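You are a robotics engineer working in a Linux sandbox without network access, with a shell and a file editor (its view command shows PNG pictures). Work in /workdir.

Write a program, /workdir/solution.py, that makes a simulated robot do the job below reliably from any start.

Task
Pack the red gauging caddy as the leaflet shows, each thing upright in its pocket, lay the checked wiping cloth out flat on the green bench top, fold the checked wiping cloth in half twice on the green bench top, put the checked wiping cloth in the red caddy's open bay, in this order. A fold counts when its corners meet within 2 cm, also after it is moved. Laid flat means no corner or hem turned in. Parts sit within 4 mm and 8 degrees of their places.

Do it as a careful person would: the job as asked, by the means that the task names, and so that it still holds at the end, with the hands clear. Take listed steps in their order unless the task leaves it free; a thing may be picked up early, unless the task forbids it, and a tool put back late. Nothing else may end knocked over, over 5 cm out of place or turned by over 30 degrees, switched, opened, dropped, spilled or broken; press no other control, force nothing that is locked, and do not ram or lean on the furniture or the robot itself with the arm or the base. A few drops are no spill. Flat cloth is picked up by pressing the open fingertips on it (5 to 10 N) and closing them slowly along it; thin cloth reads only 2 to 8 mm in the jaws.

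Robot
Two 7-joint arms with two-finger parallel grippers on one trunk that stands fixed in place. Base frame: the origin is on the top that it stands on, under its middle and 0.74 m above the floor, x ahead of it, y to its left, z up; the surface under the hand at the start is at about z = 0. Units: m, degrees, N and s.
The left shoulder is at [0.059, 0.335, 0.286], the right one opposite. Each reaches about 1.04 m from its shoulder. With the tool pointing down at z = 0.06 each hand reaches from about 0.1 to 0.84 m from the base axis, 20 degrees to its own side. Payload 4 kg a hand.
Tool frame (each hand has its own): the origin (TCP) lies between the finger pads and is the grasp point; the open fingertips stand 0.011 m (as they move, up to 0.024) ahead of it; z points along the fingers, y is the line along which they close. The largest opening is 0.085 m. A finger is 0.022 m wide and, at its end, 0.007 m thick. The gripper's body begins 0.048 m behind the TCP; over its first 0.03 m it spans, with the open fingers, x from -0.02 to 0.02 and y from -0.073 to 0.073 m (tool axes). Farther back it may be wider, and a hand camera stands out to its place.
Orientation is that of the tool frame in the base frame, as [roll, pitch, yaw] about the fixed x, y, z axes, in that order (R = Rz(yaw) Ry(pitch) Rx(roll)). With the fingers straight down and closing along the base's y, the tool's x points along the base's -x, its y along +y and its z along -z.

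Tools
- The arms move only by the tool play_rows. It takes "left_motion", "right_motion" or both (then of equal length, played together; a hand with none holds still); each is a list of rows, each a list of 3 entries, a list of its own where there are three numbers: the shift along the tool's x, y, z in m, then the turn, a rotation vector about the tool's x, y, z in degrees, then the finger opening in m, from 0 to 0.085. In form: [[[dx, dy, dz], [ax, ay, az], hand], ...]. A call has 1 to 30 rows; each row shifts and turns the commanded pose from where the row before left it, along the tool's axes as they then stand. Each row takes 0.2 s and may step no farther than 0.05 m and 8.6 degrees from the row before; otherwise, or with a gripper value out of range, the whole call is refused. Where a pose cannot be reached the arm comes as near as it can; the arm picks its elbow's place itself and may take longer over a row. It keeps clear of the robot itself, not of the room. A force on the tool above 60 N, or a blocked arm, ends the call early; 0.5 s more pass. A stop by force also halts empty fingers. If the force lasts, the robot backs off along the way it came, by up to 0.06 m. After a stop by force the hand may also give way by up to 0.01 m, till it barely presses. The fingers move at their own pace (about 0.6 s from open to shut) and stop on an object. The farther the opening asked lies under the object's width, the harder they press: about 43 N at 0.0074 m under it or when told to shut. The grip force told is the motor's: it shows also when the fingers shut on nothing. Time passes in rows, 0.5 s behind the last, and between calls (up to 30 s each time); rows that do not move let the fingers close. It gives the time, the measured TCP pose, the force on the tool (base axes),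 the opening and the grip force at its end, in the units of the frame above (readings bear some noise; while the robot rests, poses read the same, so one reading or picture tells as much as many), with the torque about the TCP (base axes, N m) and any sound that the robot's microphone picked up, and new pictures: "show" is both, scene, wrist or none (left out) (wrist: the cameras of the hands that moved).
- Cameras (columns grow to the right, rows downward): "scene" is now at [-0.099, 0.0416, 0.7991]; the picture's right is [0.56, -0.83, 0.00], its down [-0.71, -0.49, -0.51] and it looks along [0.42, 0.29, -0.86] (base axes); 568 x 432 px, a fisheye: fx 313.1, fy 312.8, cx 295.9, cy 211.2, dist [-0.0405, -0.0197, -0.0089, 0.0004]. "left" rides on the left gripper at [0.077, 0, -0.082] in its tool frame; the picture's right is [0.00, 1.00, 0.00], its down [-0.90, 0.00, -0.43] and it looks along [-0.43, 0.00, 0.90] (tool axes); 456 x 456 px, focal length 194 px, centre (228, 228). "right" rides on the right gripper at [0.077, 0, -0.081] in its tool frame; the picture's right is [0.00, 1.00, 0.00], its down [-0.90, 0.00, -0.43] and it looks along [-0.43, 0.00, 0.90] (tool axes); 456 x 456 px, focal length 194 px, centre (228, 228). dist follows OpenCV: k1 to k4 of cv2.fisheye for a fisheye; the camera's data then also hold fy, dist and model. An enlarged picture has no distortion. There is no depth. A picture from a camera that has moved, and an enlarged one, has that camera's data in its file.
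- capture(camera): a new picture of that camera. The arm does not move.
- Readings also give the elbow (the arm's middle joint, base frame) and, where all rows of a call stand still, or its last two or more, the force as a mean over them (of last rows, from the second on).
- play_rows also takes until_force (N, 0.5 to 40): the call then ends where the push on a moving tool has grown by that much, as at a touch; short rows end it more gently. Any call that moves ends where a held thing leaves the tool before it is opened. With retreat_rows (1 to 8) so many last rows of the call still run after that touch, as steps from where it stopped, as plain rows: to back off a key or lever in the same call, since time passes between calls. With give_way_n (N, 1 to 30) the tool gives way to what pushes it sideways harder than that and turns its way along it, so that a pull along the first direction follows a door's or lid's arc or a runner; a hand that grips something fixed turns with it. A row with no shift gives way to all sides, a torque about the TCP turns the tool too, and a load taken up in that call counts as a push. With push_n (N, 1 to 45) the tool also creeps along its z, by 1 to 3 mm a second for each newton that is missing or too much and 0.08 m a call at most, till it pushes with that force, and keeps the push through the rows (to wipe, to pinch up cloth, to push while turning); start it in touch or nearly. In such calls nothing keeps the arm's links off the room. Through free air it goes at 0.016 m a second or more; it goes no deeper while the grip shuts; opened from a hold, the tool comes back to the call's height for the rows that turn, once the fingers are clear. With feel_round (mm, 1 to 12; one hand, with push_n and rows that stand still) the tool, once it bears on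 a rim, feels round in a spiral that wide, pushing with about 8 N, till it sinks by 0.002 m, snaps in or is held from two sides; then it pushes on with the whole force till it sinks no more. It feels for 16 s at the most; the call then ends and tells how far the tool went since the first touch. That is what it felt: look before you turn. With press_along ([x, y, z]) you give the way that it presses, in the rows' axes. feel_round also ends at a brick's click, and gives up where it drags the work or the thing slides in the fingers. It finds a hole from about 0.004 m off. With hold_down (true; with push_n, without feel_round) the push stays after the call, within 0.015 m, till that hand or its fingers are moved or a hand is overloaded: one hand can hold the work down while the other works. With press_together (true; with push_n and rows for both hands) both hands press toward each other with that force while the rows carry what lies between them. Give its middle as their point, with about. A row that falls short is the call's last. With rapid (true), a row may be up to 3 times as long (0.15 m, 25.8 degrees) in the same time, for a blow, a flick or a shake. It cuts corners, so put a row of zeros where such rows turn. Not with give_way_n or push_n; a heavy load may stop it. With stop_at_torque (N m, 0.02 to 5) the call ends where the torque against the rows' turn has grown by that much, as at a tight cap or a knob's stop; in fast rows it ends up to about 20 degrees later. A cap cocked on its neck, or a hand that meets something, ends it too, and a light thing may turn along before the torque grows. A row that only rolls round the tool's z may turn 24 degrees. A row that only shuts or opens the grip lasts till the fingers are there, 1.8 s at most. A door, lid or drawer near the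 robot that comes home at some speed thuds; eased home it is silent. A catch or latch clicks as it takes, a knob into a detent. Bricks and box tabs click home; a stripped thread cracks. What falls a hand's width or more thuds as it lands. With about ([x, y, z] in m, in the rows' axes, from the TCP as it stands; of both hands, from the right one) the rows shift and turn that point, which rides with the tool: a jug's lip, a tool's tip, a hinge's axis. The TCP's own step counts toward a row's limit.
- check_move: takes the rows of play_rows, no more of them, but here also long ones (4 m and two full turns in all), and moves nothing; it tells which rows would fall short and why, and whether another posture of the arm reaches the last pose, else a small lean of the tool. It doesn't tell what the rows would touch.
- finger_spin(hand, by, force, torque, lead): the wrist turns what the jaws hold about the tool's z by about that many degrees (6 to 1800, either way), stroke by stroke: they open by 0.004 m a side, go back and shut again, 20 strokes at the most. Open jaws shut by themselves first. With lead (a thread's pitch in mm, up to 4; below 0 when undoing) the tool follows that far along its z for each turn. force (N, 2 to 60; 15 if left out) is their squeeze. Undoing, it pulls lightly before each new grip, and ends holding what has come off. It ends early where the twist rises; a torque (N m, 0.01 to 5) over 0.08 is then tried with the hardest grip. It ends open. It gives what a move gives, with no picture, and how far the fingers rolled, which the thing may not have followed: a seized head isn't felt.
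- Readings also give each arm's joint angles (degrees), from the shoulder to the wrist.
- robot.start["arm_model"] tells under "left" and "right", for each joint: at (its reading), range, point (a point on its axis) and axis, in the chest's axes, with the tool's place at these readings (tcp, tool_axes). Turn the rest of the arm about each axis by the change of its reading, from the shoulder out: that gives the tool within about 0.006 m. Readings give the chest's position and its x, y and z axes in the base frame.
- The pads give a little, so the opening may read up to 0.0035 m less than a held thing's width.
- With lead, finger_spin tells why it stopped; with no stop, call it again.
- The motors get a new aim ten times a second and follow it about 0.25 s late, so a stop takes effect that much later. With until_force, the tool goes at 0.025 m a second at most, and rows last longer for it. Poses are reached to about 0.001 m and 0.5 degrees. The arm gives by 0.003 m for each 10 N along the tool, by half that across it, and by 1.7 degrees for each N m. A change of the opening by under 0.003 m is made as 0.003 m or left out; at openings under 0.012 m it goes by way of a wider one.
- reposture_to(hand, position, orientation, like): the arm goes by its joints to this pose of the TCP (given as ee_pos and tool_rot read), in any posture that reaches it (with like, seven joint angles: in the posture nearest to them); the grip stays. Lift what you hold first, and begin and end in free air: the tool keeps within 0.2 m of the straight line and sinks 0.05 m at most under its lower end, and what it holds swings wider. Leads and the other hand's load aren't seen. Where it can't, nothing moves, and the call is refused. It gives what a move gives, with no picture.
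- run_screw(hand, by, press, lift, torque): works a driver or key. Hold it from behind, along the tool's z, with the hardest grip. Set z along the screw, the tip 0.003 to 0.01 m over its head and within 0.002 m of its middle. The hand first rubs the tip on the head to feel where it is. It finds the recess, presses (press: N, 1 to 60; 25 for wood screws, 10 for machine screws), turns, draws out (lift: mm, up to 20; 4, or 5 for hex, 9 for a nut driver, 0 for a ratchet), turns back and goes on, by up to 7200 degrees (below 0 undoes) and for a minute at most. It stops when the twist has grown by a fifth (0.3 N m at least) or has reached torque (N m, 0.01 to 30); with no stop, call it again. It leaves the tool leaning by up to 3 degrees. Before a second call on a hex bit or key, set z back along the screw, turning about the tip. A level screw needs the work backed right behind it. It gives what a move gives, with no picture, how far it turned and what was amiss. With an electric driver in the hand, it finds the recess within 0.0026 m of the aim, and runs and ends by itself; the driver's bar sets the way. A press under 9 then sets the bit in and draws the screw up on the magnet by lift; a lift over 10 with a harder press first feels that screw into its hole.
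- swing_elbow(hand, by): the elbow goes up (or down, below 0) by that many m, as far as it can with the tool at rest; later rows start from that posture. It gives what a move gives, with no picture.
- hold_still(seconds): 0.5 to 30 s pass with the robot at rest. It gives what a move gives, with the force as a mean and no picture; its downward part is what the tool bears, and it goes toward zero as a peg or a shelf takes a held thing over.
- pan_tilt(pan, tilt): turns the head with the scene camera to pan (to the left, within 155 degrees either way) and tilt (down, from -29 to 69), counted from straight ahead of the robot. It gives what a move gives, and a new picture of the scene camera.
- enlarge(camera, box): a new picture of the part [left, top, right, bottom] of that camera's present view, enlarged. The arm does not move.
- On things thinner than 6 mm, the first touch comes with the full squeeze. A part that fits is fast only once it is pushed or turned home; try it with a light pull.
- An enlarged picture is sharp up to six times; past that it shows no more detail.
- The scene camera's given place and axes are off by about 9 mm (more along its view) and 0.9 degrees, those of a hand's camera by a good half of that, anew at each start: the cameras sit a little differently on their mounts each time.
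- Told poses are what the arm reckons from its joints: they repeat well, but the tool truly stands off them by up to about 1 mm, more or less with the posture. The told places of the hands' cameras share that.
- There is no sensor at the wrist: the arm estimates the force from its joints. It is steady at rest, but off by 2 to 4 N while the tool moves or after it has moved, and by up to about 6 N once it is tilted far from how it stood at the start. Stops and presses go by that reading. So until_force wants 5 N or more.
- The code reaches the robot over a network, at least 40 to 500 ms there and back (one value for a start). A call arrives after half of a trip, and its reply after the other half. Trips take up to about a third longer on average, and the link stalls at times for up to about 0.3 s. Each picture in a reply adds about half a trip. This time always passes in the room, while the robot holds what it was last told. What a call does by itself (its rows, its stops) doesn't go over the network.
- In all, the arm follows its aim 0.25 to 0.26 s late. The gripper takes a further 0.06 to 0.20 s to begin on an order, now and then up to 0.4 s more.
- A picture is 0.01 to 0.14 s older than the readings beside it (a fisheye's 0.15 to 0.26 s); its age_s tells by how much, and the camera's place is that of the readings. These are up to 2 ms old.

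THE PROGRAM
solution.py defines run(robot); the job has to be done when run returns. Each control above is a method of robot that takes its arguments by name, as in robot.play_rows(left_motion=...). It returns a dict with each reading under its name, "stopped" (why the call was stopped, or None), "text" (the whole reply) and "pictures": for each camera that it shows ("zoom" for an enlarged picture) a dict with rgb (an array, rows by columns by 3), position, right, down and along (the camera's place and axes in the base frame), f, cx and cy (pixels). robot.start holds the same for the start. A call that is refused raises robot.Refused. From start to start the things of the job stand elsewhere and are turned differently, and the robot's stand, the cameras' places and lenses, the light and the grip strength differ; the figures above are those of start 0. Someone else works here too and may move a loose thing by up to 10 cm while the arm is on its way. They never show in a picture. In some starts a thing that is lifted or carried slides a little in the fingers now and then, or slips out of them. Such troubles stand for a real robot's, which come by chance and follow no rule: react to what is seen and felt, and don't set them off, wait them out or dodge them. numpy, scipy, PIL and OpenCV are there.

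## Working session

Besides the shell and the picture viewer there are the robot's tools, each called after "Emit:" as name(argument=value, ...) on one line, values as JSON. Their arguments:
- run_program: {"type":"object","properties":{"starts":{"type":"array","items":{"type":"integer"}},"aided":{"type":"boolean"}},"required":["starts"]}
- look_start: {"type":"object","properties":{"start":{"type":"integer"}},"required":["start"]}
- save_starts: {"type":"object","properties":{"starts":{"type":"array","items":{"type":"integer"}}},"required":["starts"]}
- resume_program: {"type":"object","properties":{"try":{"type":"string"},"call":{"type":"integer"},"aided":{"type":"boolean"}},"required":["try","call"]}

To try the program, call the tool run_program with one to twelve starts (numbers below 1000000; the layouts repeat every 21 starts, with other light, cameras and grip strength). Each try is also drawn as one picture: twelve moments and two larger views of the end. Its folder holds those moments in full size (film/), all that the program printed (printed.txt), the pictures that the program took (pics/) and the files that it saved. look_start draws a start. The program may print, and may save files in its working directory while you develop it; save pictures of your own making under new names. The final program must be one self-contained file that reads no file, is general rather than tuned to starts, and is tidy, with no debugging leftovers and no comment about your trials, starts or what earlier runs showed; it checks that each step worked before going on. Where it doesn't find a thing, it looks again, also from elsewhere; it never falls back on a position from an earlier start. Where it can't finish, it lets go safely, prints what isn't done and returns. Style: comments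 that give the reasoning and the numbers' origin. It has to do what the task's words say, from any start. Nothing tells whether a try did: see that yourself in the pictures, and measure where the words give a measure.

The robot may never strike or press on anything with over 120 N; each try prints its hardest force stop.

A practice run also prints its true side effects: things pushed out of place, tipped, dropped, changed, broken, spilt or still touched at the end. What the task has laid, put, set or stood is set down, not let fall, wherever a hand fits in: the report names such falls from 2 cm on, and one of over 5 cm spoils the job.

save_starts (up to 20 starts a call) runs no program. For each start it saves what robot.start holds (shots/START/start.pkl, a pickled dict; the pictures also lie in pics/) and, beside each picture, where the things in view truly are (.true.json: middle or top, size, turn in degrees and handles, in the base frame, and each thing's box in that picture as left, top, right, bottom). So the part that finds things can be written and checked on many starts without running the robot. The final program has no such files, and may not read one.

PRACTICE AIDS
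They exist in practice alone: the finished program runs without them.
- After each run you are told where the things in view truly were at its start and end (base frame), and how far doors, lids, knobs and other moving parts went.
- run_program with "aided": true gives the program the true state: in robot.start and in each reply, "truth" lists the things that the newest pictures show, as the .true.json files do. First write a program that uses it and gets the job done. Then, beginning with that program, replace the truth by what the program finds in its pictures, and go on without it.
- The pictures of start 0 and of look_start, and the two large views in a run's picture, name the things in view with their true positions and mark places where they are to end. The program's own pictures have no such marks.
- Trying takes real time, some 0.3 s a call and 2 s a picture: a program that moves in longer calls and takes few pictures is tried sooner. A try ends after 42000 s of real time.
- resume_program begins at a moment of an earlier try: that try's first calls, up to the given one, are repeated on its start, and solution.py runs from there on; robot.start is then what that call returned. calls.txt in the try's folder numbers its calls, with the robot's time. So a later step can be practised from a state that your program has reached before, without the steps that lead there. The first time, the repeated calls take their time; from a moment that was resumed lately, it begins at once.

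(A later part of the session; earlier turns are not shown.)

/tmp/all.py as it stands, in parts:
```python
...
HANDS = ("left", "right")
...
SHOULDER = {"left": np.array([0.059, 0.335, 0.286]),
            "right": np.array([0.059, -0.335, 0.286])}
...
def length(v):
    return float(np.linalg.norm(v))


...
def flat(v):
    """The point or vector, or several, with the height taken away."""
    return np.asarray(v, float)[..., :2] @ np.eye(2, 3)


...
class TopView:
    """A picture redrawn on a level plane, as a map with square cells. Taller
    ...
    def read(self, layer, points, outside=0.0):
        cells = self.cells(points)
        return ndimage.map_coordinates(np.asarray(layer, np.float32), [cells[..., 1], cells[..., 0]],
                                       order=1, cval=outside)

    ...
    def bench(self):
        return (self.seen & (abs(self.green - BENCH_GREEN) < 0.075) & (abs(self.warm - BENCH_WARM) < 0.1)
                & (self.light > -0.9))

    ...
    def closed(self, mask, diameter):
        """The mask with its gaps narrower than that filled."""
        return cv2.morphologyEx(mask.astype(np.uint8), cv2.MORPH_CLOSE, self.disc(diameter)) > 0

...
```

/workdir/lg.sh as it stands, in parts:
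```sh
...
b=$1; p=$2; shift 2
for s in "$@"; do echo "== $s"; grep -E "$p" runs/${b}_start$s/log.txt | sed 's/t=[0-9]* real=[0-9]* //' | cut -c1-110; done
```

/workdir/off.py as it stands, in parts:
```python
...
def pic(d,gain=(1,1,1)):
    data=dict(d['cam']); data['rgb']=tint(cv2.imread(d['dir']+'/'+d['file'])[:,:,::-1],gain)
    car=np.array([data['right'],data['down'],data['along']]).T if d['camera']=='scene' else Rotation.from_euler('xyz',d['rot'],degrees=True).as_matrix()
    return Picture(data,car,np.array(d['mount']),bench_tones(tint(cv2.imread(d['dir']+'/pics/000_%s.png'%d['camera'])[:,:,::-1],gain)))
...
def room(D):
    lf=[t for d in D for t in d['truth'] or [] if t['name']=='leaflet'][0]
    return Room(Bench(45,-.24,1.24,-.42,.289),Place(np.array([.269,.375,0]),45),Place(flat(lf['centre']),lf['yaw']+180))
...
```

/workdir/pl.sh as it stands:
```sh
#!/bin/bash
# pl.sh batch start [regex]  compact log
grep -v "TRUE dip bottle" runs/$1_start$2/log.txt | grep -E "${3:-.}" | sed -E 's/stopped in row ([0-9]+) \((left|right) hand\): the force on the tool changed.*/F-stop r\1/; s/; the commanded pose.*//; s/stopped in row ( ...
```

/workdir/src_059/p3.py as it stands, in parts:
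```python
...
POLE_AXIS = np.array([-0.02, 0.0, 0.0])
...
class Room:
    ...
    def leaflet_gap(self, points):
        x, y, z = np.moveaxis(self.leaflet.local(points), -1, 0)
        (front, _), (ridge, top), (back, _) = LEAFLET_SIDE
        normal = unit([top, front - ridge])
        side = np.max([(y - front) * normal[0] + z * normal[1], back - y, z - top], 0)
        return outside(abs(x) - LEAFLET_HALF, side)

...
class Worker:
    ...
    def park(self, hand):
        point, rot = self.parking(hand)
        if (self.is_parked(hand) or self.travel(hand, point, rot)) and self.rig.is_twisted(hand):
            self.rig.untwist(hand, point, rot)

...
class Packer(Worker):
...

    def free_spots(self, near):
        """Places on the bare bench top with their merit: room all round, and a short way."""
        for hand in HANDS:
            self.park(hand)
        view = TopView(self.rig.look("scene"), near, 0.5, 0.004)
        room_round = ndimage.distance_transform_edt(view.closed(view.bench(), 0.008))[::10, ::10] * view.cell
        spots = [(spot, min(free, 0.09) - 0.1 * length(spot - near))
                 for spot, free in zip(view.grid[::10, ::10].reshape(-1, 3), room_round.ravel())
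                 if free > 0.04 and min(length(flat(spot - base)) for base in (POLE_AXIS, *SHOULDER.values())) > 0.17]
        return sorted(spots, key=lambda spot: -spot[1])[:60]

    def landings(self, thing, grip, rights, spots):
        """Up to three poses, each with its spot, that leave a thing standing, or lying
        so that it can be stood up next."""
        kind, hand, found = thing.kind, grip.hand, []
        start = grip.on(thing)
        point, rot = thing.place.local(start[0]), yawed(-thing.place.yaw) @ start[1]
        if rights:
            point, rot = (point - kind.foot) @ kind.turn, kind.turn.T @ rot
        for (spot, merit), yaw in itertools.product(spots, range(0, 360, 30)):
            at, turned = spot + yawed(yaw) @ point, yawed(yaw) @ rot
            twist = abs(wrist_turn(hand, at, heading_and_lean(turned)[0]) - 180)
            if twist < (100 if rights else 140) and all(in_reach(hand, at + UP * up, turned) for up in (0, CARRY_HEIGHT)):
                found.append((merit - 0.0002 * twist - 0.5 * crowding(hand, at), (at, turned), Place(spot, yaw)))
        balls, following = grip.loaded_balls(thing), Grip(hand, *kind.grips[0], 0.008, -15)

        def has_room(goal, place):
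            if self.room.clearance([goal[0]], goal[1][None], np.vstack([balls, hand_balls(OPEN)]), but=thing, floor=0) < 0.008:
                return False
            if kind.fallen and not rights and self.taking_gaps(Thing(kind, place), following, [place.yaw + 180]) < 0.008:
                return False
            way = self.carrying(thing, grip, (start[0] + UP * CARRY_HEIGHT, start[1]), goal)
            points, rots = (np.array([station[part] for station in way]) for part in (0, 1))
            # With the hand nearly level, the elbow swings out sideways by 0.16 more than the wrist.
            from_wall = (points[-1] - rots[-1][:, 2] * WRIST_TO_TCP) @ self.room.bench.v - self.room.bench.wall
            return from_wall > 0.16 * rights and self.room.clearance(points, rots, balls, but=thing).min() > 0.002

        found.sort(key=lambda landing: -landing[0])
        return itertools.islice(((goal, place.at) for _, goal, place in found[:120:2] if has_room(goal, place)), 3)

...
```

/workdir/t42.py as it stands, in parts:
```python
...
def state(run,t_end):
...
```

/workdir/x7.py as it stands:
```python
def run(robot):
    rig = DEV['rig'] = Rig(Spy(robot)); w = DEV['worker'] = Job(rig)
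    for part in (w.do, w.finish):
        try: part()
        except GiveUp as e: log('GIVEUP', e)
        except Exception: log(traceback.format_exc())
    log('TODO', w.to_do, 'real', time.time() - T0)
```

```bash
cd /workdir; W=170 ./pl.sh 059 185 'LAID|SHOVED|TRUE|examine|make_way|relocate|nudge|PACK|SHORT|Error|set_down|left the|take' | sed -n '/SHOVED/,/NOT LAID/p' | head -50; echo; W=170 ./pl.sh 059 188 'LAID|SHOVED|TRUE|examine|make_way|relocate|nudge|PACK|SHORT|Error|set_down|F-stop|force|take' | sed -n '/LAID dip weight/,$p' | head -30
```

```text
240.5 SHOVED
263.2 examine fuel paste tub 239.5,239.8,0.0 True fuel paste tub/F0 (237.3,239.3,0.0 y314.8) err -0.7,-0.6,0.5 tilt 89 yaw 45.0
263.2 make_way fuel paste tub/F0 (237.3,239.3,0.0 y314.8)
283.8 TRUE fuel paste tub 236.0,242.0,16.0 > 236.0,241.0,126.0 tilt 90 yaw 45.0 foot 0.106
283.8 take <fuel paste tub 237.3,239.3> G(right tip3 sl8 tilt0 584>0 m8.8) -> True
287.6 TRUE fuel paste tub 236.0,241.0,126.0 > 174.0,140.0,127.0 tilt 90 yaw 90.0 foot 0.107
293.2 TRUE fuel paste tub 174.0,140.0,127.0 > 174.0,140.0,16.0 tilt 90 yaw 90.0 foot -0.003
297.2 set_down 174.4,139.3,21.8 heading -90 lean 0 [ 65. 34. -17. 93. 12. 54. 4.]
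311.9 examine fuel paste tub 177.3,139.3,0.0 True fuel paste tub/F0 (175.6,140.0,0.0 y0.3) err -0.3,-0.0,0.5 tilt 89 yaw 90.0
311.9 relocate <fuel paste tub 237.3,239.3> G(right tip3 sl8 tilt0 584>0 m8.8) [174.4,139.3,21.8 [..]] 177.3,139.3,0.0 -> True
311.9 make_way fuel paste tub/F0 (175.6,140.0,0.0 y0.3)
333.4 TRUE fuel paste tub 174.0,140.0,16.0 > 173.0,140.0,126.0 tilt 90 yaw 90.0 foot 0.106
333.4 take <fuel paste tub 175.6,140.0> G(left tip3 sl8 tilt-15 180>0 m31.0) -> True
335.1 TRUE fuel paste tub 173.0,140.0,126.0 > 172.0,140.0,134.0 tilt 90 yaw 90.0 foot 0.114
340.7 TRUE fuel paste tub 172.0,140.0,134.0 > 276.0,-163.0,136.0 tilt 4 yaw 11.0 foot 0.106
346.2 TRUE fuel paste tub 276.0,-163.0,136.0 > 276.0,-163.0,30.0 tilt 4 yaw 11.0 foot 0.0
347.8 TRUE fuel paste tub 276.0,-163.0,30.0 > 274.0,-160.0,29.0 tilt 0 yaw 12.0 foot 0.0
350.0 set_down 275.6,-148.7,35.3 heading 90 lean 75 [ 8. 63. -44. 136. 37. -53. 38.]
370.7 examine fuel paste tub 275.6,-160.0,0.0 True fuel paste tub (272.3,-160.6,0.0 y0.0) err -1.7,-0.6,0.0 tilt 0 yaw 12.0
370.7 relocate <fuel paste tub 175.6,140.0> G(left tip3 sl8 tilt-15 180>0 m31.0) [275.6,-148.7,35.3 [..]] 275.6,-160.0,0.0 -> True
396.7 TRUE fuel paste tub 274.0,-160.0,29.0 > 307.0,-127.0,16.0 tilt 89 yaw -43.0 foot -0.003
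396.7 #204 left 272.5,-159.5,168.9 w 24.0 F [-2.3 0. -2. ] r6: the held thing left the tool; the comman
396.7 take <fuel paste tub 273.3,-159.6> G(left tip36 sl7 tilt0 120>255 m12.6) -> True
400.3 set_down 273.3,-159.6,59.3 heading 120 lean 0 [ 46. 38. -40. 70. 24. 80. -24.]
425.4 examine fuel paste tub 308.0,-129.2,0.0 True fuel paste tub/F0 (308.5,-125.2,0.0 y44.0) err -0.5,-0.2,0.5 tilt 89 yaw -43.0
425.4 make_way fuel paste tub/F0 (308.5,-125.2,0.0 y44.0)
450.8 TRUE fuel paste tub 307.0,-127.0,16.0 > 306.0,-126.0,125.0 tilt 89 yaw -43.0 foot 0.105
450.8 take <fuel paste tub 308.5,-125.2> G(left tip3 sl8 tilt0 44>0 m16.0) -> True
454.5 TRUE fuel paste tub 306.0,-126.0,125.0 > 288.0,-28.0,126.0 tilt 90 yaw 2.0 foot 0.106
460.1 TRUE fuel paste tub 288.0,-28.0,126.0 > 288.0,-29.0,16.0 tilt 89 yaw 3.0 foot -0.004
464.0 set_down 288.5,-25.2,25.8 heading 90 lean 0 [ 32. 31. -37. 104. 23. 52. 11.]
486.3 examine fuel paste tub 288.5,-25.2,0.0 True fuel paste tub/F0 (287.6,-24.7,0.0 y90.0) err -0.4,0.4,0.5 tilt 89 yaw 3.0
486.3 relocate <fuel paste tub 308.5,-125.2> G(left tip3 sl8 tilt0 44>0 m16.0) [288.5,-25.2,25.8 [..]] 288.5,-25.2,0.0 -> True
486.3 make_way fuel paste tub/F0 (287.6,-24.7,0.0 y90.0)
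507.5 TRUE leaflet 524.0,150.0,133.0 > 527.0,150.0,133.0 tilt 0 yaw -138.0 foot 0.0
513.8 TRUE fuel paste tub 288.0,-29.0,16.0 > 288.0,-29.0,126.0 tilt 89 yaw 3.0 foot 0.106
513.8 take <fuel paste tub 287.6,-24.7> G(left tip3 sl8 tilt-15 270>0 m31.0) -> True
514.8 TRUE fuel paste tub 288.0,-29.0,126.0 > 287.0,-28.0,132.0 tilt 89 yaw 3.0 foot 0.113
527.2 TRUE fuel paste tub 268.0,-206.0,138.0 > 268.0,-206.0,29.0 tilt 1 yaw -101.0 foot 0.0
531.3 set_down 267.6,-193.4,35.3 heading 90 lean 75 [ 42. 52. -7. 133. 42. -74. 7.]
562.8 examine fuel paste tub 267.6,-204.7,0.0 True fuel paste tub (266.6,-206.4,0.0 y0.0) err -1.4,-0.4,0.0 tilt 0 yaw -101.0
562.8 relocate <fuel paste tub 287.6,-24.7> G(left tip3 sl8 tilt-15 270>0 m31.0) [267.6,-193.4,35.3 [..]] 267.6,-204.7,0.0 -> True
588.7 take <fuel paste tub 267.1,-205.6> G(left tip36 sl7 tilt0 195>255 m12.4) -> True
619.6 take <dip weight 141.4,275.3> G(left tip48 sl7 tilt-28 150>210 m12.4) -> True
632.2 NOT LAID safety torch

197.3 LAID dip weight 460,140,4 110
212.0 examine dip weight 228.4,429.3,4.0 True dip weight/F0 (222.4,422.1,4.0 y113.7) err -2.8,-0.9,0.0 tilt 90 yaw 20.0
212.0 make_way dip weight/F0 (222.4,422.1,4.0 y113.7)
228.5 TRUE dip weight 227.0,419.0,15.0 > 224.0,418.0,15.0 tilt 90 yaw 23.0 foot 0.002
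230.3 TRUE dip weight 224.0,418.0,15.0 > 224.0,417.0,125.0 tilt 90 yaw 24.0 foot 0.111
230.3 take <dip weight 222.4,422.1,4.0> G(left tip2 sl8 tilt52 113>0 m31.0) -> True
231.0 TRUE dip weight 224.0,417.0,125.0 > 224.0,417.0,154.0 tilt 90 yaw 24.0 foot 0.141
236.7 TRUE dip weight 224.0,417.0,154.0 > 131.0,196.0,350.0 tilt 52 yaw -29.0 foot 0.311
237.4 SHORT left 207.3,12.4,197.0 [-175.1, 54.3, -175.2, 126.5, -20.1, 85.8, 125.6]
242.2 TRUE dip weight 131.0,196.0,350.0 > 224.0,418.0,124.0 tilt 89 yaw 23.0 foot 0.11
247.5 TRUE dip weight 224.0,418.0,124.0 > 224.0,418.0,15.0 tilt 90 yaw 23.0 foot 0.002
247.5 #182 left 218.1,432.4,29.8 w 21.6 F [ 0. -0.1 -4.6] F-stop r6
251.0 set_down -84.8,189.6,59.5 heading 60 lean 38 [-122. 48. -65. 125. 0. 62. 120.]
263.1 examine dip weight -77.6,202.1,0.0 False
263.1 relocate <dip weight 222.4,422.1,4.0> G(left tip2 sl8 tilt52 113>0 m31.0) [-84.8,189.6,59.5 [..]] -77.6,202.1,0.0 -> False
282.1 examine dip weight 225.0,419.7,4.0 True dip weight/F0 (219.5,421.0,4.0 y117.2) err -2.5,-0.9,0.0 tilt 90 yaw 23.0
282.1 make_way dip weight/F0 (219.5,421.0,4.0 y117.2)
298.5 TRUE dip weight 224.0,418.0,15.0 > 221.0,417.0,15.0 tilt 90 yaw 27.0 foot 0.002
300.3 TRUE dip weight 221.0,417.0,15.0 > 221.0,417.0,124.0 tilt 90 yaw 27.0 foot 0.111
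300.3 take <dip weight 219.5,421.0,4.0> G(right tip2 sl8 tilt28 297>0 m12.9) -> True
304.8 TRUE dip weight 221.0,417.0,124.0 > 238.0,38.0,122.0 tilt 90 yaw -30.0 foot 0.109
310.2 TRUE dip weight 238.0,38.0,122.0 > 239.0,39.0,11.0 tilt 90 yaw -30.0 foot -0.002
310.2 #221 right 237.4,36.6,28.6 w 21.6 F [-1.2 2.9 -0.6] F-stop r6
313.7 set_down 236.2,35.3,28.4 heading -120 lean 28 [ 95. 10. 33. 133. -18. 11. 13.]
330.5 examine dip weight 239.5,41.0,0.0 True dip weight/F0 (241.9,41.7,0.0 y60.3) err -1.3,-0.1,0.0 tilt 90 yaw -30.0
330.5 relocate <dip weight 219.5,421.0,4.0> G(right tip2 sl8 tilt28 297>0 m12.9) [236.2,35.3,28.4 [..]] 239.5,41.0,0.0 -> True
330.5 make_way dip weight/F0 (241.9,41.7,0.0 y60.3)
352.4 TRUE dip weight 239.0,39.0,11.0 > 240.0,38.0,121.0 tilt 90 yaw -30.0 foot 0.107
352.4 take <dip weight 241.9,41.7> G(left tip2 sl8 tilt40 60>0 m31.0) -> True
353.1 TRUE dip weight 240.0,38.0,121.0 > 239.0,39.0,151.0 tilt 90 yaw -30.0 foot 0.136
```

```bash
cd /workdir; W=170 ./pl.sh 059 183 'LAID|SHOVED|TRUE|examine|make_way|relocate|nudge|PACK|SHORT|Error|set_down|left the|take' | sed -n '1,/LAID water/p' | head -60
```

```text
 96.3 take <dip bottle 151.1,-139.1> G(left tip42 sl7 tilt0 105>180 m12.7) -> True
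128.6 take <dip bottle 145.8,281.3> G(left tip42 sl7 tilt-40 150>75 m10.5) -> True
198.9 TRUE dip tape 57.0,176.0,32.0 > 42.0,194.0,12.0 tilt 90 yaw -159.0 foot 0.0
198.9 #93 left 60.7,174.0,162.6 w 49.5 F [-0.1 0.4 -2.9] r6: the held thing left the tool; the comman
198.9 take <dip tape 56.0,175.6> G(left tip36 sl7 tilt-40 162>405 m6.9) -> True
202.8 set_down 61.4,173.8,57.5 heading 162 lean 40 [ -6. 17. -66. 123. -12. 79. -40.]
235.2 examine dip tape 41.0,192.2,0.0 True dip tape/F0 (39.2,192.7,0.0 y201.7) err 0.1,-0.1,0.0 tilt 90 yaw -159.0
235.2 make_way dip tape/F0 (39.2,192.7,0.0 y201.7)
271.8 #129 right 36.8,191.6,87.8 w 49.5 F [-0.1 1.3 -0.5] r4: the held thing left the tool; the comma
271.8 take <dip tape 39.2,192.7> G(right tip2 sl8 tilt-15 381>0 m22.6) -> True
276.1 set_down 128.1,132.7,37.5 heading -180 lean 75 [100. 31. -2. 84. 17. 63. 92.]
295.2 examine dip tape 139.2,132.7,0.0 True dip tape/F0 (38.0,192.4,0.0 y202.5) err -0.0,-0.4,0.0 tilt 90 yaw 111.0
295.2 relocate <dip tape 39.2,192.7> G(right tip2 sl8 tilt-15 381>0 m22.6) [128.1,132.7,37.5 [..]] 139.2,132.7,0.0 -> True
295.2 make_way dip tape/F0 (38.0,192.4,0.0 y202.5)
335.3 TRUE dip tape 42.0,194.0,12.0 > 39.0,194.0,12.0 tilt 90 yaw 57.0 foot 0.0
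337.5 TRUE dip tape 39.0,194.0,12.0 > 41.0,194.0,123.0 tilt 90 yaw -9.0 foot 0.111
337.5 take <dip tape 38.0,192.4> G(left tip2 sl8 tilt-28 472>0 m12.9) -> True
343.4 TRUE dip tape 41.0,194.0,123.0 > -73.0,188.0,396.0 tilt 90 yaw 100.0 foot 0.384
343.4 SHORT left 26.0,17.1,273.9 [-2.2, -8.2, -115.8, 89.9, -6.2, 113.9, 1.7]
346.6 TRUE dip tape -73.0,188.0,396.0 > -23.0,203.0,12.0 tilt 90 yaw -44.0 foot 0.0
346.6 #166 left 2.2,246.0,407.4 w 56.5 F [-1.3 0.5 1.5] r5: the held thing left the tool; the comman
350.7 SHORT left 0.4,-0.3,-86.2 [25.7, 30.3, -128.4, 94.9, 1.8, 117.5, -60.5]
350.7 set_down -101.1,167.6,22.9 heading 60 lean 28 [ 26. 30. -128. 95. 2. 118. -60.]
373.1 examine dip tape -102.0,172.4,0.0 True dip tape/F0 (-26.0,204.5,0.0 y151.6) err -0.2,-0.1,0.0 tilt 90 yaw 151.0
373.1 relocate <dip tape 38.0,192.4> G(left tip2 sl8 tilt-28 472>0 m12.9) [-101.1,167.6,22.9 [..]] -102.0,172.4,0.0 -> True
373.1 make_way dip tape/F0 (-26.0,204.5,0.0 y151.6)
417.3 TRUE dip tape -23.0,203.0,12.0 > -24.0,203.0,123.0 tilt 90 yaw 51.0 foot 0.111
417.3 take <dip tape -26.0,204.5> G(left tip2 sl8 tilt-40 331>0 m28.3) -> True
418.5 TRUE dip tape -24.0,203.0,123.0 > -24.0,203.0,140.0 tilt 90 yaw 54.0 foot 0.128
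430.3 TRUE dip tape -166.0,105.0,142.0 > -167.0,105.0,32.0 tilt 0 yaw -60.0 foot 0.0
434.5 set_down -171.8,114.4,40.9 heading 120 lean 50 [-132. 74. 96. 126. -33. 52. -58.]
459.1 examine dip tape -166.0,104.5,0.0 True dip tape (-166.9,103.8,0.0 y120.4) err 0.1,-1.2,0.0 tilt 0 yaw -60.0
459.1 relocate <dip tape -26.0,204.5> G(left tip2 sl8 tilt-40 331>0 m28.3) [-171.8,114.4,40.9 [..]] -166.0,104.5,0.0 -> True
499.5 take <dip tape -166.5,103.8> G(left tip36 sl7 tilt0 120>585 m12.7) -> True
502.0 SHORT left -419.2,-133.9,-7.7 [-170.7, 42.3, 100.8, 128.6, -45.7, 68.8, -13.7]
510.7 TRUE dip tape -166.0,104.0,142.0 > -167.0,104.0,32.0 tilt 0 yaw -60.0 foot 0.0
514.3 set_down -166.5,103.8,54.8 heading 120 lean 0 [-167. 46. 94. 125. -50. 69. -14.]
550.6 examine dip tape -164.4,103.1,0.0 True dip tape (-167.0,103.2,0.0 y120.8) err 0.0,-0.8,0.0 tilt 0 yaw -60.0
585.3 take <dip tape -167.2,103.3> G(left tip36 sl7 tilt0 300>405 m12.4) -> True
604.6 SHORT left 57.9,-464.4,-184.1 [-176.2, -7.9, 174.2, 125.9, 1.4, 46.1, 104.9]
646.2 take <water paste tub 196.0,189.4> G(right tip34 sl8 tilt-52 0>0 m10.8) -> True
651.6 TRUE water paste tub 195.0,189.0,136.0 > 171.0,217.0,134.0 tilt 90 yaw 45.0 foot 0.107
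657.3 TRUE water paste tub 171.0,217.0,134.0 > 172.0,217.0,19.0 tilt 90 yaw 45.0 foot -0.008
657.3 TRUE dip weight 279.0,136.0,44.0 > 285.0,137.0,45.0 tilt 7 yaw 41.0 foot -0.001
659.0 TRUE water paste tub 172.0,217.0,19.0 > 175.0,220.0,19.0 tilt 89 yaw 44.0 foot -0.008
660.8 TRUE dip weight 285.0,137.0,45.0 > 279.0,136.0,44.0 tilt 0 yaw 41.0 foot 0.0
660.8 set_down 192.7,195.5,32.4 heading -45 lean 38 [ 20. 62. -64. 99. 29. 33. 52.]
662.6 LAID water paste tub 274,30,0 315
```

```bash
cd /workdir; W=190 ./pl.sh 059 185 | awk '$1>=486 && $1<=514' | cut -c1-190; sed -n 1,164p src/p1.py
```

```text
486.3 strays #247 tub/F0 0.973 y90 | te tub 0.449 y0
486.3 examine fuel paste tub 288.5,-25.2,0.0 True fuel paste tub/F0 (287.6,-24.7,0.0 y90.0) err -0.4,0.4,0.5 tilt 89 yaw 3.0
486.3 relocate <fuel paste tub 308.5,-125.2> G(left tip3 sl8 tilt0 44>0 m16.0) [288.5,-25.2,25.8 [..]] 288.5,-25.2,0.0 -> True
486.3 plan 4 [] -> [None None]
486.3 make_way fuel paste tub/F0 (287.6,-24.7,0.0 y90.0)
507.5 TRUE leaflet 524.0,150.0,133.0 > 527.0,150.0,133.0 tilt 0 yaw -138.0 foot 0.0
513.8 TRUE fuel paste tub 288.0,-29.0,16.0 > 288.0,-29.0,126.0 tilt 89 yaw 3.0 foot 0.106
513.8 take <fuel paste tub 287.6,-24.7> G(left tip3 sl8 tilt-15 270>0 m31.0) -> True


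# ---------------------------------------------------------------- moving and looking

# The robot stops with these words also when cloth that clung to an open finger drops off.
LEFT_THE_TOOL = "left the tool"


def turning(begin, change, count):
    """The tool's rotation before each of `count` even steps of its heading and
    lean, and each step as a rotation vector in the tool's own axes."""
    rots = np.array([attitude(state[0], state[1:]) for state in np.linspace(begin, begin + change, count + 1)])
    return rots[:-1], Rotation.from_matrix(np.swapaxes(rots[:-1], 1, 2) @ rots[1:]).as_rotvec(degrees=True)


class Rig:
    """The robot, driven by poses in the base frame. A way is a list of stations:
    the TCP's place, the tool's rotation and the opening (None: as before)."""

    def __init__(self, robot):
        self.robot = robot
        self.last = robot.start
        self.asked = {hand: OPEN for hand in HANDS}
        self.mount = {camera: np.zeros(6) for camera in HANDS + ("scene",)}
        self.card = {camera: bench_tones(robot.start["pictures"][camera]["rgb"]) for camera in self.mount}
        self.metered = set()

    def pose(self, hand):
        rot = Rotation.from_euler("xyz", self.last[hand + "_tool_rot"], degrees=True)
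        return np.array(self.last[hand + "_ee_pos"]), rot.as_matrix()

    def is_at(self, hand, point, within):
        return length(self.pose(hand)[0] - point) < within

    def is_turned(self, hand, rot):
        return Rotation.from_matrix(self.pose(hand)[1].T @ rot).magnitude() < np.radians(4)

    def width(self, hand):
        return self.last[hand + "_grip_width"]

    def rows(self, ways, step, turn):
        """Rows for one or both hands along their ways, in step with each other.
        The tool turns the way round that keeps the last joint off its stop."""
        rows = {hand: [] for hand in ways}
        now = {hand: (*self.pose(hand), self.asked[hand]) for hand in ways}
        for stations in zip(*ways.values()):
            legs, count = {}, 1
            for hand, (goal, rot, opening) in zip(ways, stations):
                point, before, was = now[hand]
                now[hand] = (goal, before if rot is None else rot, was if opening is None else opening)
                (heading, lean), (new_heading, new_lean) = map(heading_and_lean, (before, now[hand][1]))
                swing = (wrist_turn(hand, goal, new_heading) - wrist_turn(hand, point, heading)
                         + wrap(bearing(goal - SHOULDER[hand]) - bearing(point - SHOULDER[hand])))
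                legs[hand] = (goal - point, np.array([heading, *lean]), np.array([swing, *(new_lean - lean)]))
                # Turning and leaning add up unevenly, so the fastest quarter counts.
                angle = 4.12 * np.linalg.norm(turning(*legs[hand][1:], 4)[1], axis=1).max()
                count = max(count, int(np.ceil(max(length(goal - point) / step, angle / turn))))
            for hand, (shift, begin, change) in legs.items():
                rows[hand] += [[(rot.T @ shift / count).tolist(), twist.tolist(), float(now[hand][2])]
                               for rot, twist in zip(*turning(begin, change, count))]
        return rows

    def play(self, rows, **options):
        """Play rows, 30 to a call. Gives the reason for an early stop, or None."""
        for first in range(0, len(next(iter(rows.values()))), 30):
            part = {hand + "_motion": rows[hand][first:first + 30] for hand in rows}
            self.last = self.robot.play_rows(**part, **options)
            for hand in rows:
                self.asked[hand] = part[hand + "_motion"][-1][2]
            if self.last["stopped"]:
                return self.last["stopped"]
        return None

    def move(self, hand, way, step=0.045, turn=8.3, **options):
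        """A row may step 0.05 and turn 8.6 degrees; the defaults stay just under."""
        return self.play(self.rows({hand: way}, step, turn), **options)

    def jaws(self, hand, openings, **options):
        """Stand still and go through these openings, one to a row."""
        return self.play({hand: [[[0, 0, 0], [0, 0, 0], float(w)] for w in openings]}, **options)

    def rise(self, hand, height, opening=None):
        """Go straight up to that height, unless the TCP is higher already."""
        point = self.pose(hand)[0]
        way = [(flat(point) + UP * max(height, point[2]), None, opening)]
        if LEFT_THE_TOOL in (self.move(hand, way) or ""):
            self.move(hand, way)

    def joints(self, hand):
        return np.array(self.last[hand + "_joint angles"])

    def is_twisted(self, hand):
        """Rows let the elbow drift to one side, until a joint meets its stop."""
        return abs(self.joints(hand)[2]) > 40

    def pose_at(self, hand, joints):
        """The tool's pose at these joint angles, by the arm's model."""
        model = self.robot.start["arm_model"][hand]
        point, rot = np.array(model["tcp"]), np.array(model["tool_axes"]).T
        for axis, on, at, angle in list(zip(model["axis"], model["point"], model["at"], joints))[::-1]:
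            turn = Rotation.from_rotvec(unit(axis) * (angle - at), degrees=True).as_matrix()
            point, rot = on + turn @ (point - on), turn @ rot
        return point + self.robot.start["chest position"], rot

    def untwist(self, hand, point, rot):
        """Go by the joints to a pose in free air, with the elbow straight over the
        line from shoulder to wrist. The two arms count their turns opposite ways.
        Where the robot refuses so wide a swing, it is made in parts."""
        sign = 1 if hand == "right" else -1
        swing = bearing(point - rot[:, 2] * WRIST_TO_TCP - SHOULDER[hand])
        roll = wrist_turn(hand, point, heading_and_lean(rot)[0]) - 180
        like = np.array([sign * swing, 20, 0, 70, 0, 90 - length(heading_and_lean(rot)[1]) * 0.7, sign * roll])
        for parts in (1, 3, 5):
            between = np.linspace(self.joints(hand), like, parts + 1)[1:]
            try:
                for joints, (at, turned) in zip(between, [self.pose_at(hand, q) for q in between[:-1]] + [(point, rot)]):
                    self.last = self.robot.reposture_to(
                        hand=hand, position=at.tolist(), like=joints.tolist(),
                        orientation=Rotation.from_matrix(turned).as_euler("xyz", degrees=True).tolist())
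                return
            except self.robot.Refused:
                continue

    def can_follow(self, hand, way):
        rows = self.rows({hand: way}, 1.0, 60)[hand]
        try:
            reply = self.robot.check_move(**{hand + "_motion": rows})
        except self.robot.Refused:
            return False
        return not reply.get(hand + " hand would fall short")

    def picture(self, camera, data):
        axes = np.array([data["right"], data["down"], data["along"]]).T
        carrier = axes if camera == "scene" else self.pose(camera)[1]
        return Picture(data, carrier, self.mount[camera], self.card[camera])

    def look(self, camera):
        return self.picture(camera, self.robot.capture(camera=camera)["pictures"][camera])

    def enlarge(self, camera, wide, middle, half):
        size = np.array(wide.rgb.shape[1::-1])
        half = int(np.clip(half, 40, size.min() // 2))
        x, y = np.clip(middle, half, size - half).astype(int).tolist()
        reply = self.robot.enlarge(camera=camera, box=[x - half, y - half, x + half, y + half])
        return self.picture(camera, reply["pictures"]["zoom"])

    def meter(self, camera, wide):
        """A camera's enlargements keep the exposure of their first three. In strong
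        light these show the brightest patch, or the bench would later clip to white."""
        self.metered.add(camera)
        brightness = cv2.blur(wide.rgb[..., 1], (81, 81))
        for _ in range(3 * (brightness.max() > 170)):
            self.enlarge(camera, wide, np.unravel_index(brightness.argmax(), brightness.shape)[::-1], 40)

    def look_closely(self, camera, wide, points):
        """An enlarged picture of the part of `wide` that shows these points. The
        exposure flickers by a tenth, so a much clipped one is taken again."""
        if camera not in self.metered:
            self.meter(camera, wide)
        pixels, pictures = wide.pixel(points), []
        while len(pictures) < 4 and all(picture.clipped > 0.15 for picture in pictures):
            pictures.append(self.enlarge(camera, wide, (pixels.min(0) + pixels.max(0)) / 2,
                                         np.ptp(pixels, axis=0).max() / 2 + 6))
        return min(pictures, key=lambda picture: picture.clipped)
```

```bash
cd /workdir; grep -H "TRUE leaflet" runs/05[1-9]_*/log.txt | cut -c1-150 | head -20; for s in 177 178 179 180 181 182 183 184 185 186 187 188; do grep -m1 " survey" runs/059_start$s/log.txt | sed 's/.*missing/missing/'; done; grep -E "^ *[0-9]+ " runs/059_start185/calls.txt | awk '$2>480 && $2<515' | head -3; sed -n 1,3p runs/059_start185/calls.txt; cat dev.py | head -70
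```

```text
runs/058_start165/log.txt:583.0    TRUE leaflet 472.0,167.0,133.0 > 481.0,122.0,133.0 tilt 0 yaw -143.0 foot 0.0
runs/058_start165/log.txt:652.8    TRUE leaflet 481.0,122.0,133.0 > 489.0,117.0,133.0 tilt 0 yaw -143.0 foot 0.0
runs/058_start165/log.txt:741.6    TRUE leaflet 489.0,117.0,133.0 > 489.0,102.0,133.0 tilt 0 yaw -144.0 foot 0.0
runs/058_start165/log.txt:758.0    TRUE leaflet 489.0,102.0,133.0 > 489.0,112.0,133.0 tilt 0 yaw -142.0 foot 0.0
runs/058_start165/log.txt:825.8    TRUE leaflet 489.0,112.0,133.0 > 510.0,139.0,133.0 tilt 0 yaw -141.0 foot 0.0
runs/058_start165/log.txt:916.4    TRUE leaflet 510.0,139.0,133.0 > 514.0,125.0,133.0 tilt 0 yaw -143.0 foot 0.0
runs/058_start165/log.txt:994.9    TRUE leaflet 514.0,125.0,133.0 > 546.0,73.0,137.0 tilt 3 yaw -142.0 foot 0.0
runs/058_start165/log.txt:1004.9    TRUE leaflet 546.0,73.0,137.0 > 545.0,72.0,133.0 tilt 0 yaw -140.0 foot 0.0
runs/058_start165/log.txt:1007.9    TRUE leaflet 545.0,72.0,133.0 > 553.0,67.0,137.0 tilt 3 yaw -140.0 foot -0.001
runs/058_start165/log.txt:1033.6    TRUE leaflet 553.0,67.0,137.0 > 549.0,71.0,133.0 tilt 0 yaw -139.0 foot 0.0
runs/058_start165/log.txt:1091.3    TRUE leaflet 549.0,71.0,133.0 > 545.0,30.0,152.0 tilt 14 yaw -135.0 foot 0.0
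runs/058_start165/log.txt:1092.5    TRUE leaflet 545.0,30.0,152.0 > 532.0,40.0,133.0 tilt 0 yaw -136.0 foot 0.0
runs/058_start165/log.txt:1106.2    TRUE leaflet 532.0,40.0,133.0 > 531.0,37.0,133.0 tilt 0 yaw -136.0 foot 0.0
runs/058_start165/log.txt:1125.3    TRUE leaflet 531.0,37.0,133.0 > 540.0,11.0,143.0 tilt 9 yaw -135.0 foot -0.003
runs/058_start165/log.txt:1138.9    TRUE leaflet 540.0,11.0,143.0 > 525.0,25.0,133.0 tilt 0 yaw -135.0 foot 0.0
runs/058_start165/log.txt:1141.3    TRUE leaflet 525.0,25.0,133.0 > 530.0,0.0,143.0 tilt 9 yaw -135.0 foot -0.003
runs/058_start165/log.txt:1142.6    TRUE leaflet 530.0,0.0,143.0 > 510.0,11.0,133.0 tilt 0 yaw -135.0 foot 0.0
runs/058_start165/log.txt:1155.1    TRUE leaflet 510.0,11.0,133.0 > 525.0,-5.0,143.0 tilt 9 yaw -135.0 foot -0.003
runs/058_start165/log.txt:1158.1    TRUE leaflet 525.0,-5.0,143.0 > 520.0,-9.0,143.0 tilt 9 yaw -135.0 foot -0.003
runs/058_start165/log.txt:1161.0    TRUE leaflet 520.0,-9.0,143.0 > 511.0,-2.0,138.0 tilt 4 yaw -135.0 foot -0.001
missing [] (602.6,180.4,0.0 y48.6)
missing [] (551.0,217.8,0.0 y41.1)
missing [] (565.7,160.9,0.0 y47.5)
missing [] (556.0,224.5,0.0 y46.2)
missing [] (567.6,187.0,0.0 y55.3)
missing [] (599.5,222.6,0.0 y52.1)
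missing [] (519.7,101.6,0.0 y42.2)
missing [] (577.0,194.8,0.0 y57.7)
missing [] (528.1,150.6,0.0 y41.6)
missing [] (475.2,166.1,0.0 y47.0)
missing [] (558.2,248.3,0.0 y46.6)
missing [] (550.8,137.3,0.0 y50.1)
242 480.6 s play_rows
243 480.9 s capture
244 481.3 s enlarge
1 1.3 s play_rows
2 5.1 s play_rows
3 6.1 s play_rows


# ======== development hooks (never in the final file)
import json, time, os, functools, traceback
np.set_printoptions(precision=1, suppress=True, linewidth=220)
LOG = open('log.txt', 'w'); DAT = open('data.jsonl', 'w'); T0 = time.time(); DEV = {'truth': {}, 'n': 0, 'depth': 0}
BM = np.array([[1, 1, 0], [-1, 1, 0], [0, 0, 2 ** .5]]) / 2 ** .5
def log(*a): print('%5.1f' % DEV.get('t', 0), *a, file=LOG, flush=True)
def mm(x): return ','.join('%.1f' % (k * 1000) for k in x)
def show(x):
    if isinstance(x, Thing): return '<%s %s>' % (x.kind.name, mm(x.place.at))
    if isinstance(x, Kind): return x.name
    if isinstance(x, Place): return '(%s y%.1f)' % (mm(x.at), x.yaw)
    if isinstance(x, Grip): return 'G(%s tip%.0f sl%.0f tilt%d %d>%d m%.1f)' % (x.hand, x.tip * 1000, x.slack * 1000, x.tilt, x.taking, x.putting, x.merit * 1000)
    if isinstance(x, np.ndarray): return mm(x) if x.ndim == 1 and len(x) < 7 else '[..]'
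    if isinstance(x, (tuple, list)): return '[' + ' '.join(show(k) for k in x[:6]) + ']'
    if isinstance(x, (float, np.floating)): return '%.4g' % x
    if isinstance(x, (bool, np.bool_, int, str, np.integer)) or x is None: return str(x)
    return '_'
def trace(owner, *names):
    for name in names:
        def wrapf(f, name=name):
            @functools.wraps(f)
            def g(*a, **k):
                before = ' '.join(s for s in map(show, a) if s != '_'); r = f(*a, **k); log(name, before, '->', show(r)); return r
            return g
        if owner is None: globals()[name] = wrapf(globals()[name])
        else: setattr(owner, name, wrapf(getattr(owner, name)))
def ticket(n, tag):
    for i in range(100):
        try: os.mkdir('/tmp/ticket_%s_%d' % (tag, i)); return i % n
        except FileExistsError: pass
class Spy:
    def __init__(s, robot): s.r = robot; s.start = robot.start; s.Refused = robot.Refused; s.last = robot.start; s.seen(robot.start)
    def seen(s, r):
        used = set()
        for t in r.get('truth') or []:
            if 'centre' in t and 'cloth' not in t['name']:
                old = DEV['truth'].setdefault(t['name'], []); c = np.array(t['centre'])
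                if len(old) < (2 if 'bottle' in t['name'] else 1) and all(length(o['centre'] - c) > .03 for o in old): old.append(t); continue
                if 'bottle' in t['name']:
                    allb = [x for x in r['truth'] if x['name'] == t['name']]
                    if len(allb) == 2: DEV['truth'][t['name']] = allb
                    if t['tilt'] > 5 and DEV.get('bt') != mm(c): DEV['bt'] = mm(c); log('   TRUE bottle tilt', t['tilt'], mm(c))
                    continue
                o = old[0]; d = length(o['centre'] - c)
                if d > .0025 or abs(o['tilt'] - t['tilt']) > 2:
                    if t['foot_top_z'][0] < .004 or t['tilt'] > 3 or t['name'] in ('gauging caddy', 'leaflet'): log('   TRUE', t['name'], mm(o['centre']), '>', mm(c), 'tilt', t['tilt'], 'yaw', t['yaw'], 'foot', t['foot_top_z'][0])
                    old[0] = t
            elif 'cloth' in t['name']: DEV['cloth'] = t
    def __getattr__(s, name):
        def call(**k):
            r = getattr(s.r, name)(**k); DEV['n'] += 1
            if name == 'check_move':
                bad = [x for key, x in r.items() if 'short' in key]
                if bad: log('   check', str(bad)[:110])
                return r
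            if 't' in r: DEV['t'] = r['t']
            if 'left_ee_pos' in r: s.last = r
            s.seen(r)
            if name == 'play_rows' and (r['stopped'] or 'feel_round' in k or 'until_force' in k and DEV.get('verbose')):
                h = 'left' if 'left_motion' in k else 'right'
                log('   #%d' % DEV['n'], h, 'feel' if 'feel_round' in k else '', mm(r[h + '_ee_pos']), 'w %.1f' % (r[h + '_grip_width'] * 1000), 'F', np.array(r[h + '_ft_force']), str(r['stopped'])[:70])
            for cam, p in (r.get('pictures') or {}).items():
                c = k.get('camera', cam); f = 'p%03d_%s%s.png' % (DEV['n'], c, 'Z' if cam == 'zoom' else '')
                cv2.imwrite(f, p['rgb'][:, :, ::-1])
                print(json.dumps(dict(file=f, camera=c, t=DEV.get('t'), tag=DEV.get('tag'), mount=DEV['rig'].mount[c].tolist() if 'rig' in DEV else None, rot=s.last.get(c + '_tool_rot'), pos=s.last.get(c + '_ee_pos'), width=s.last.get(c + '_grip_width'), truth=r.get('truth'),
                                      cam={a: np.array(x).tolist() for a, x in p.items() if a != 'rgb'}), default=lambda x: np.array(x).tolist()), file=DAT, flush=True)
            return r
        return call
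```

```bash
cd /workdir; python - <<'E'
s=open('src/p3.py').read()
old=s[s.index('    def free_spots'):s.index('    def landings')]
new='''    def free_spots(self, near):
        """Places on the bare bench top with their merit: room all round and a short way.
        They had best lie clear of the tall leaflet, and ahead of the trunk: behind it
        the arm's first joint nears its stop."""
        for hand in HANDS:
            self.park(hand)
        view = TopView(self.rig.look("scene"), near, 0.5, 0.004)
        room_round = ndimage.distance_transform_edt(view.closed(view.bench(), 0.008))[::10, ::10] * view.cell
        spots = [(spot, min(free, 0.09) - 0.1 * length(spot - near) + 0.3 * min(self.room.leaflet_gap(spot), 0.12)
                  + 0.4 * min(spot[0], 0.1))
                 for spot, free in zip(view.grid[::10, ::10].reshape(-1, 3), room_round.ravel())
                 if free > 0.04 and min(length(flat(spot - base)) for base in (POLE_AXIS, *SHOULDER.values())) > 0.17]
        return sorted(spots, key=lambda spot: -spot[1])[:60]

'''
s=s.replace(old,new); open('src/p3.py','w').write(s)
E
python mk2.py; python - <<'E'
import sys; sys.path.insert(0,'/workdir')
from t42 import *
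w,D=state('059_start185',480)
d=[d for d in D if d['camera']=='scene' and 'Z' not in d['file'] and d['t']<512][-1]
class R: 
    def look(s,c): return pic(d)
w.rig=R(); w.park=lambda h:None
for near in ((.288,-.025,0),(.04,.19,0),(.22,.42,0)):
    print([tuple((s[:2]*1000).round()) for s,m in w.free_spots(np.array(near))[:10]])
E
python mk2.py devc.py x7.py
```

```text
[(np.float64(308.0), np.float64(-165.0)), (np.float64(188.0), np.float64(75.0)), (np.float64(148.0), np.float64(115.0)), (np.float64(268.0), np.float64(-165.0)), (np.float64(188.0), np.float64(115.0)), (np.float64(188.0), np.float64(155.0)), (np.float64(268.0), np.float64(-205.0)), (np.float64(108.0), np.float64(115.0)), (np.float64(148.0), np.float64(155.0)), (np.float64(108.0), np.float64(155.0))]
[(np.float64(100.0), np.float64(170.0)), (np.float64(100.0), np.float64(130.0)), (np.float64(140.0), np.float64(170.0)), (np.float64(140.0), np.float64(130.0)), (np.float64(180.0), np.float64(170.0)), (np.float64(180.0), np.float64(130.0)), (np.float64(180.0), np.float64(90.0)), (np.float64(140.0), np.float64(90.0)), (np.float64(220.0), np.float64(130.0)), (np.float64(220.0), np.float64(90.0))]
[(np.float64(160.0), np.float64(160.0)), (np.float64(120.0), np.float64(160.0)), (np.float64(200.0), np.float64(160.0)), (np.float64(160.0), np.float64(120.0)), (np.float64(120.0), np.float64(120.0)), (np.float64(200.0), np.float64(120.0)), (np.float64(80.0), np.float64(160.0)), (np.float64(160.0), np.float64(80.0)), (np.float64(200.0), np.float64(80.0)), (np.float64(200.0), np.float64(200.0))]
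```

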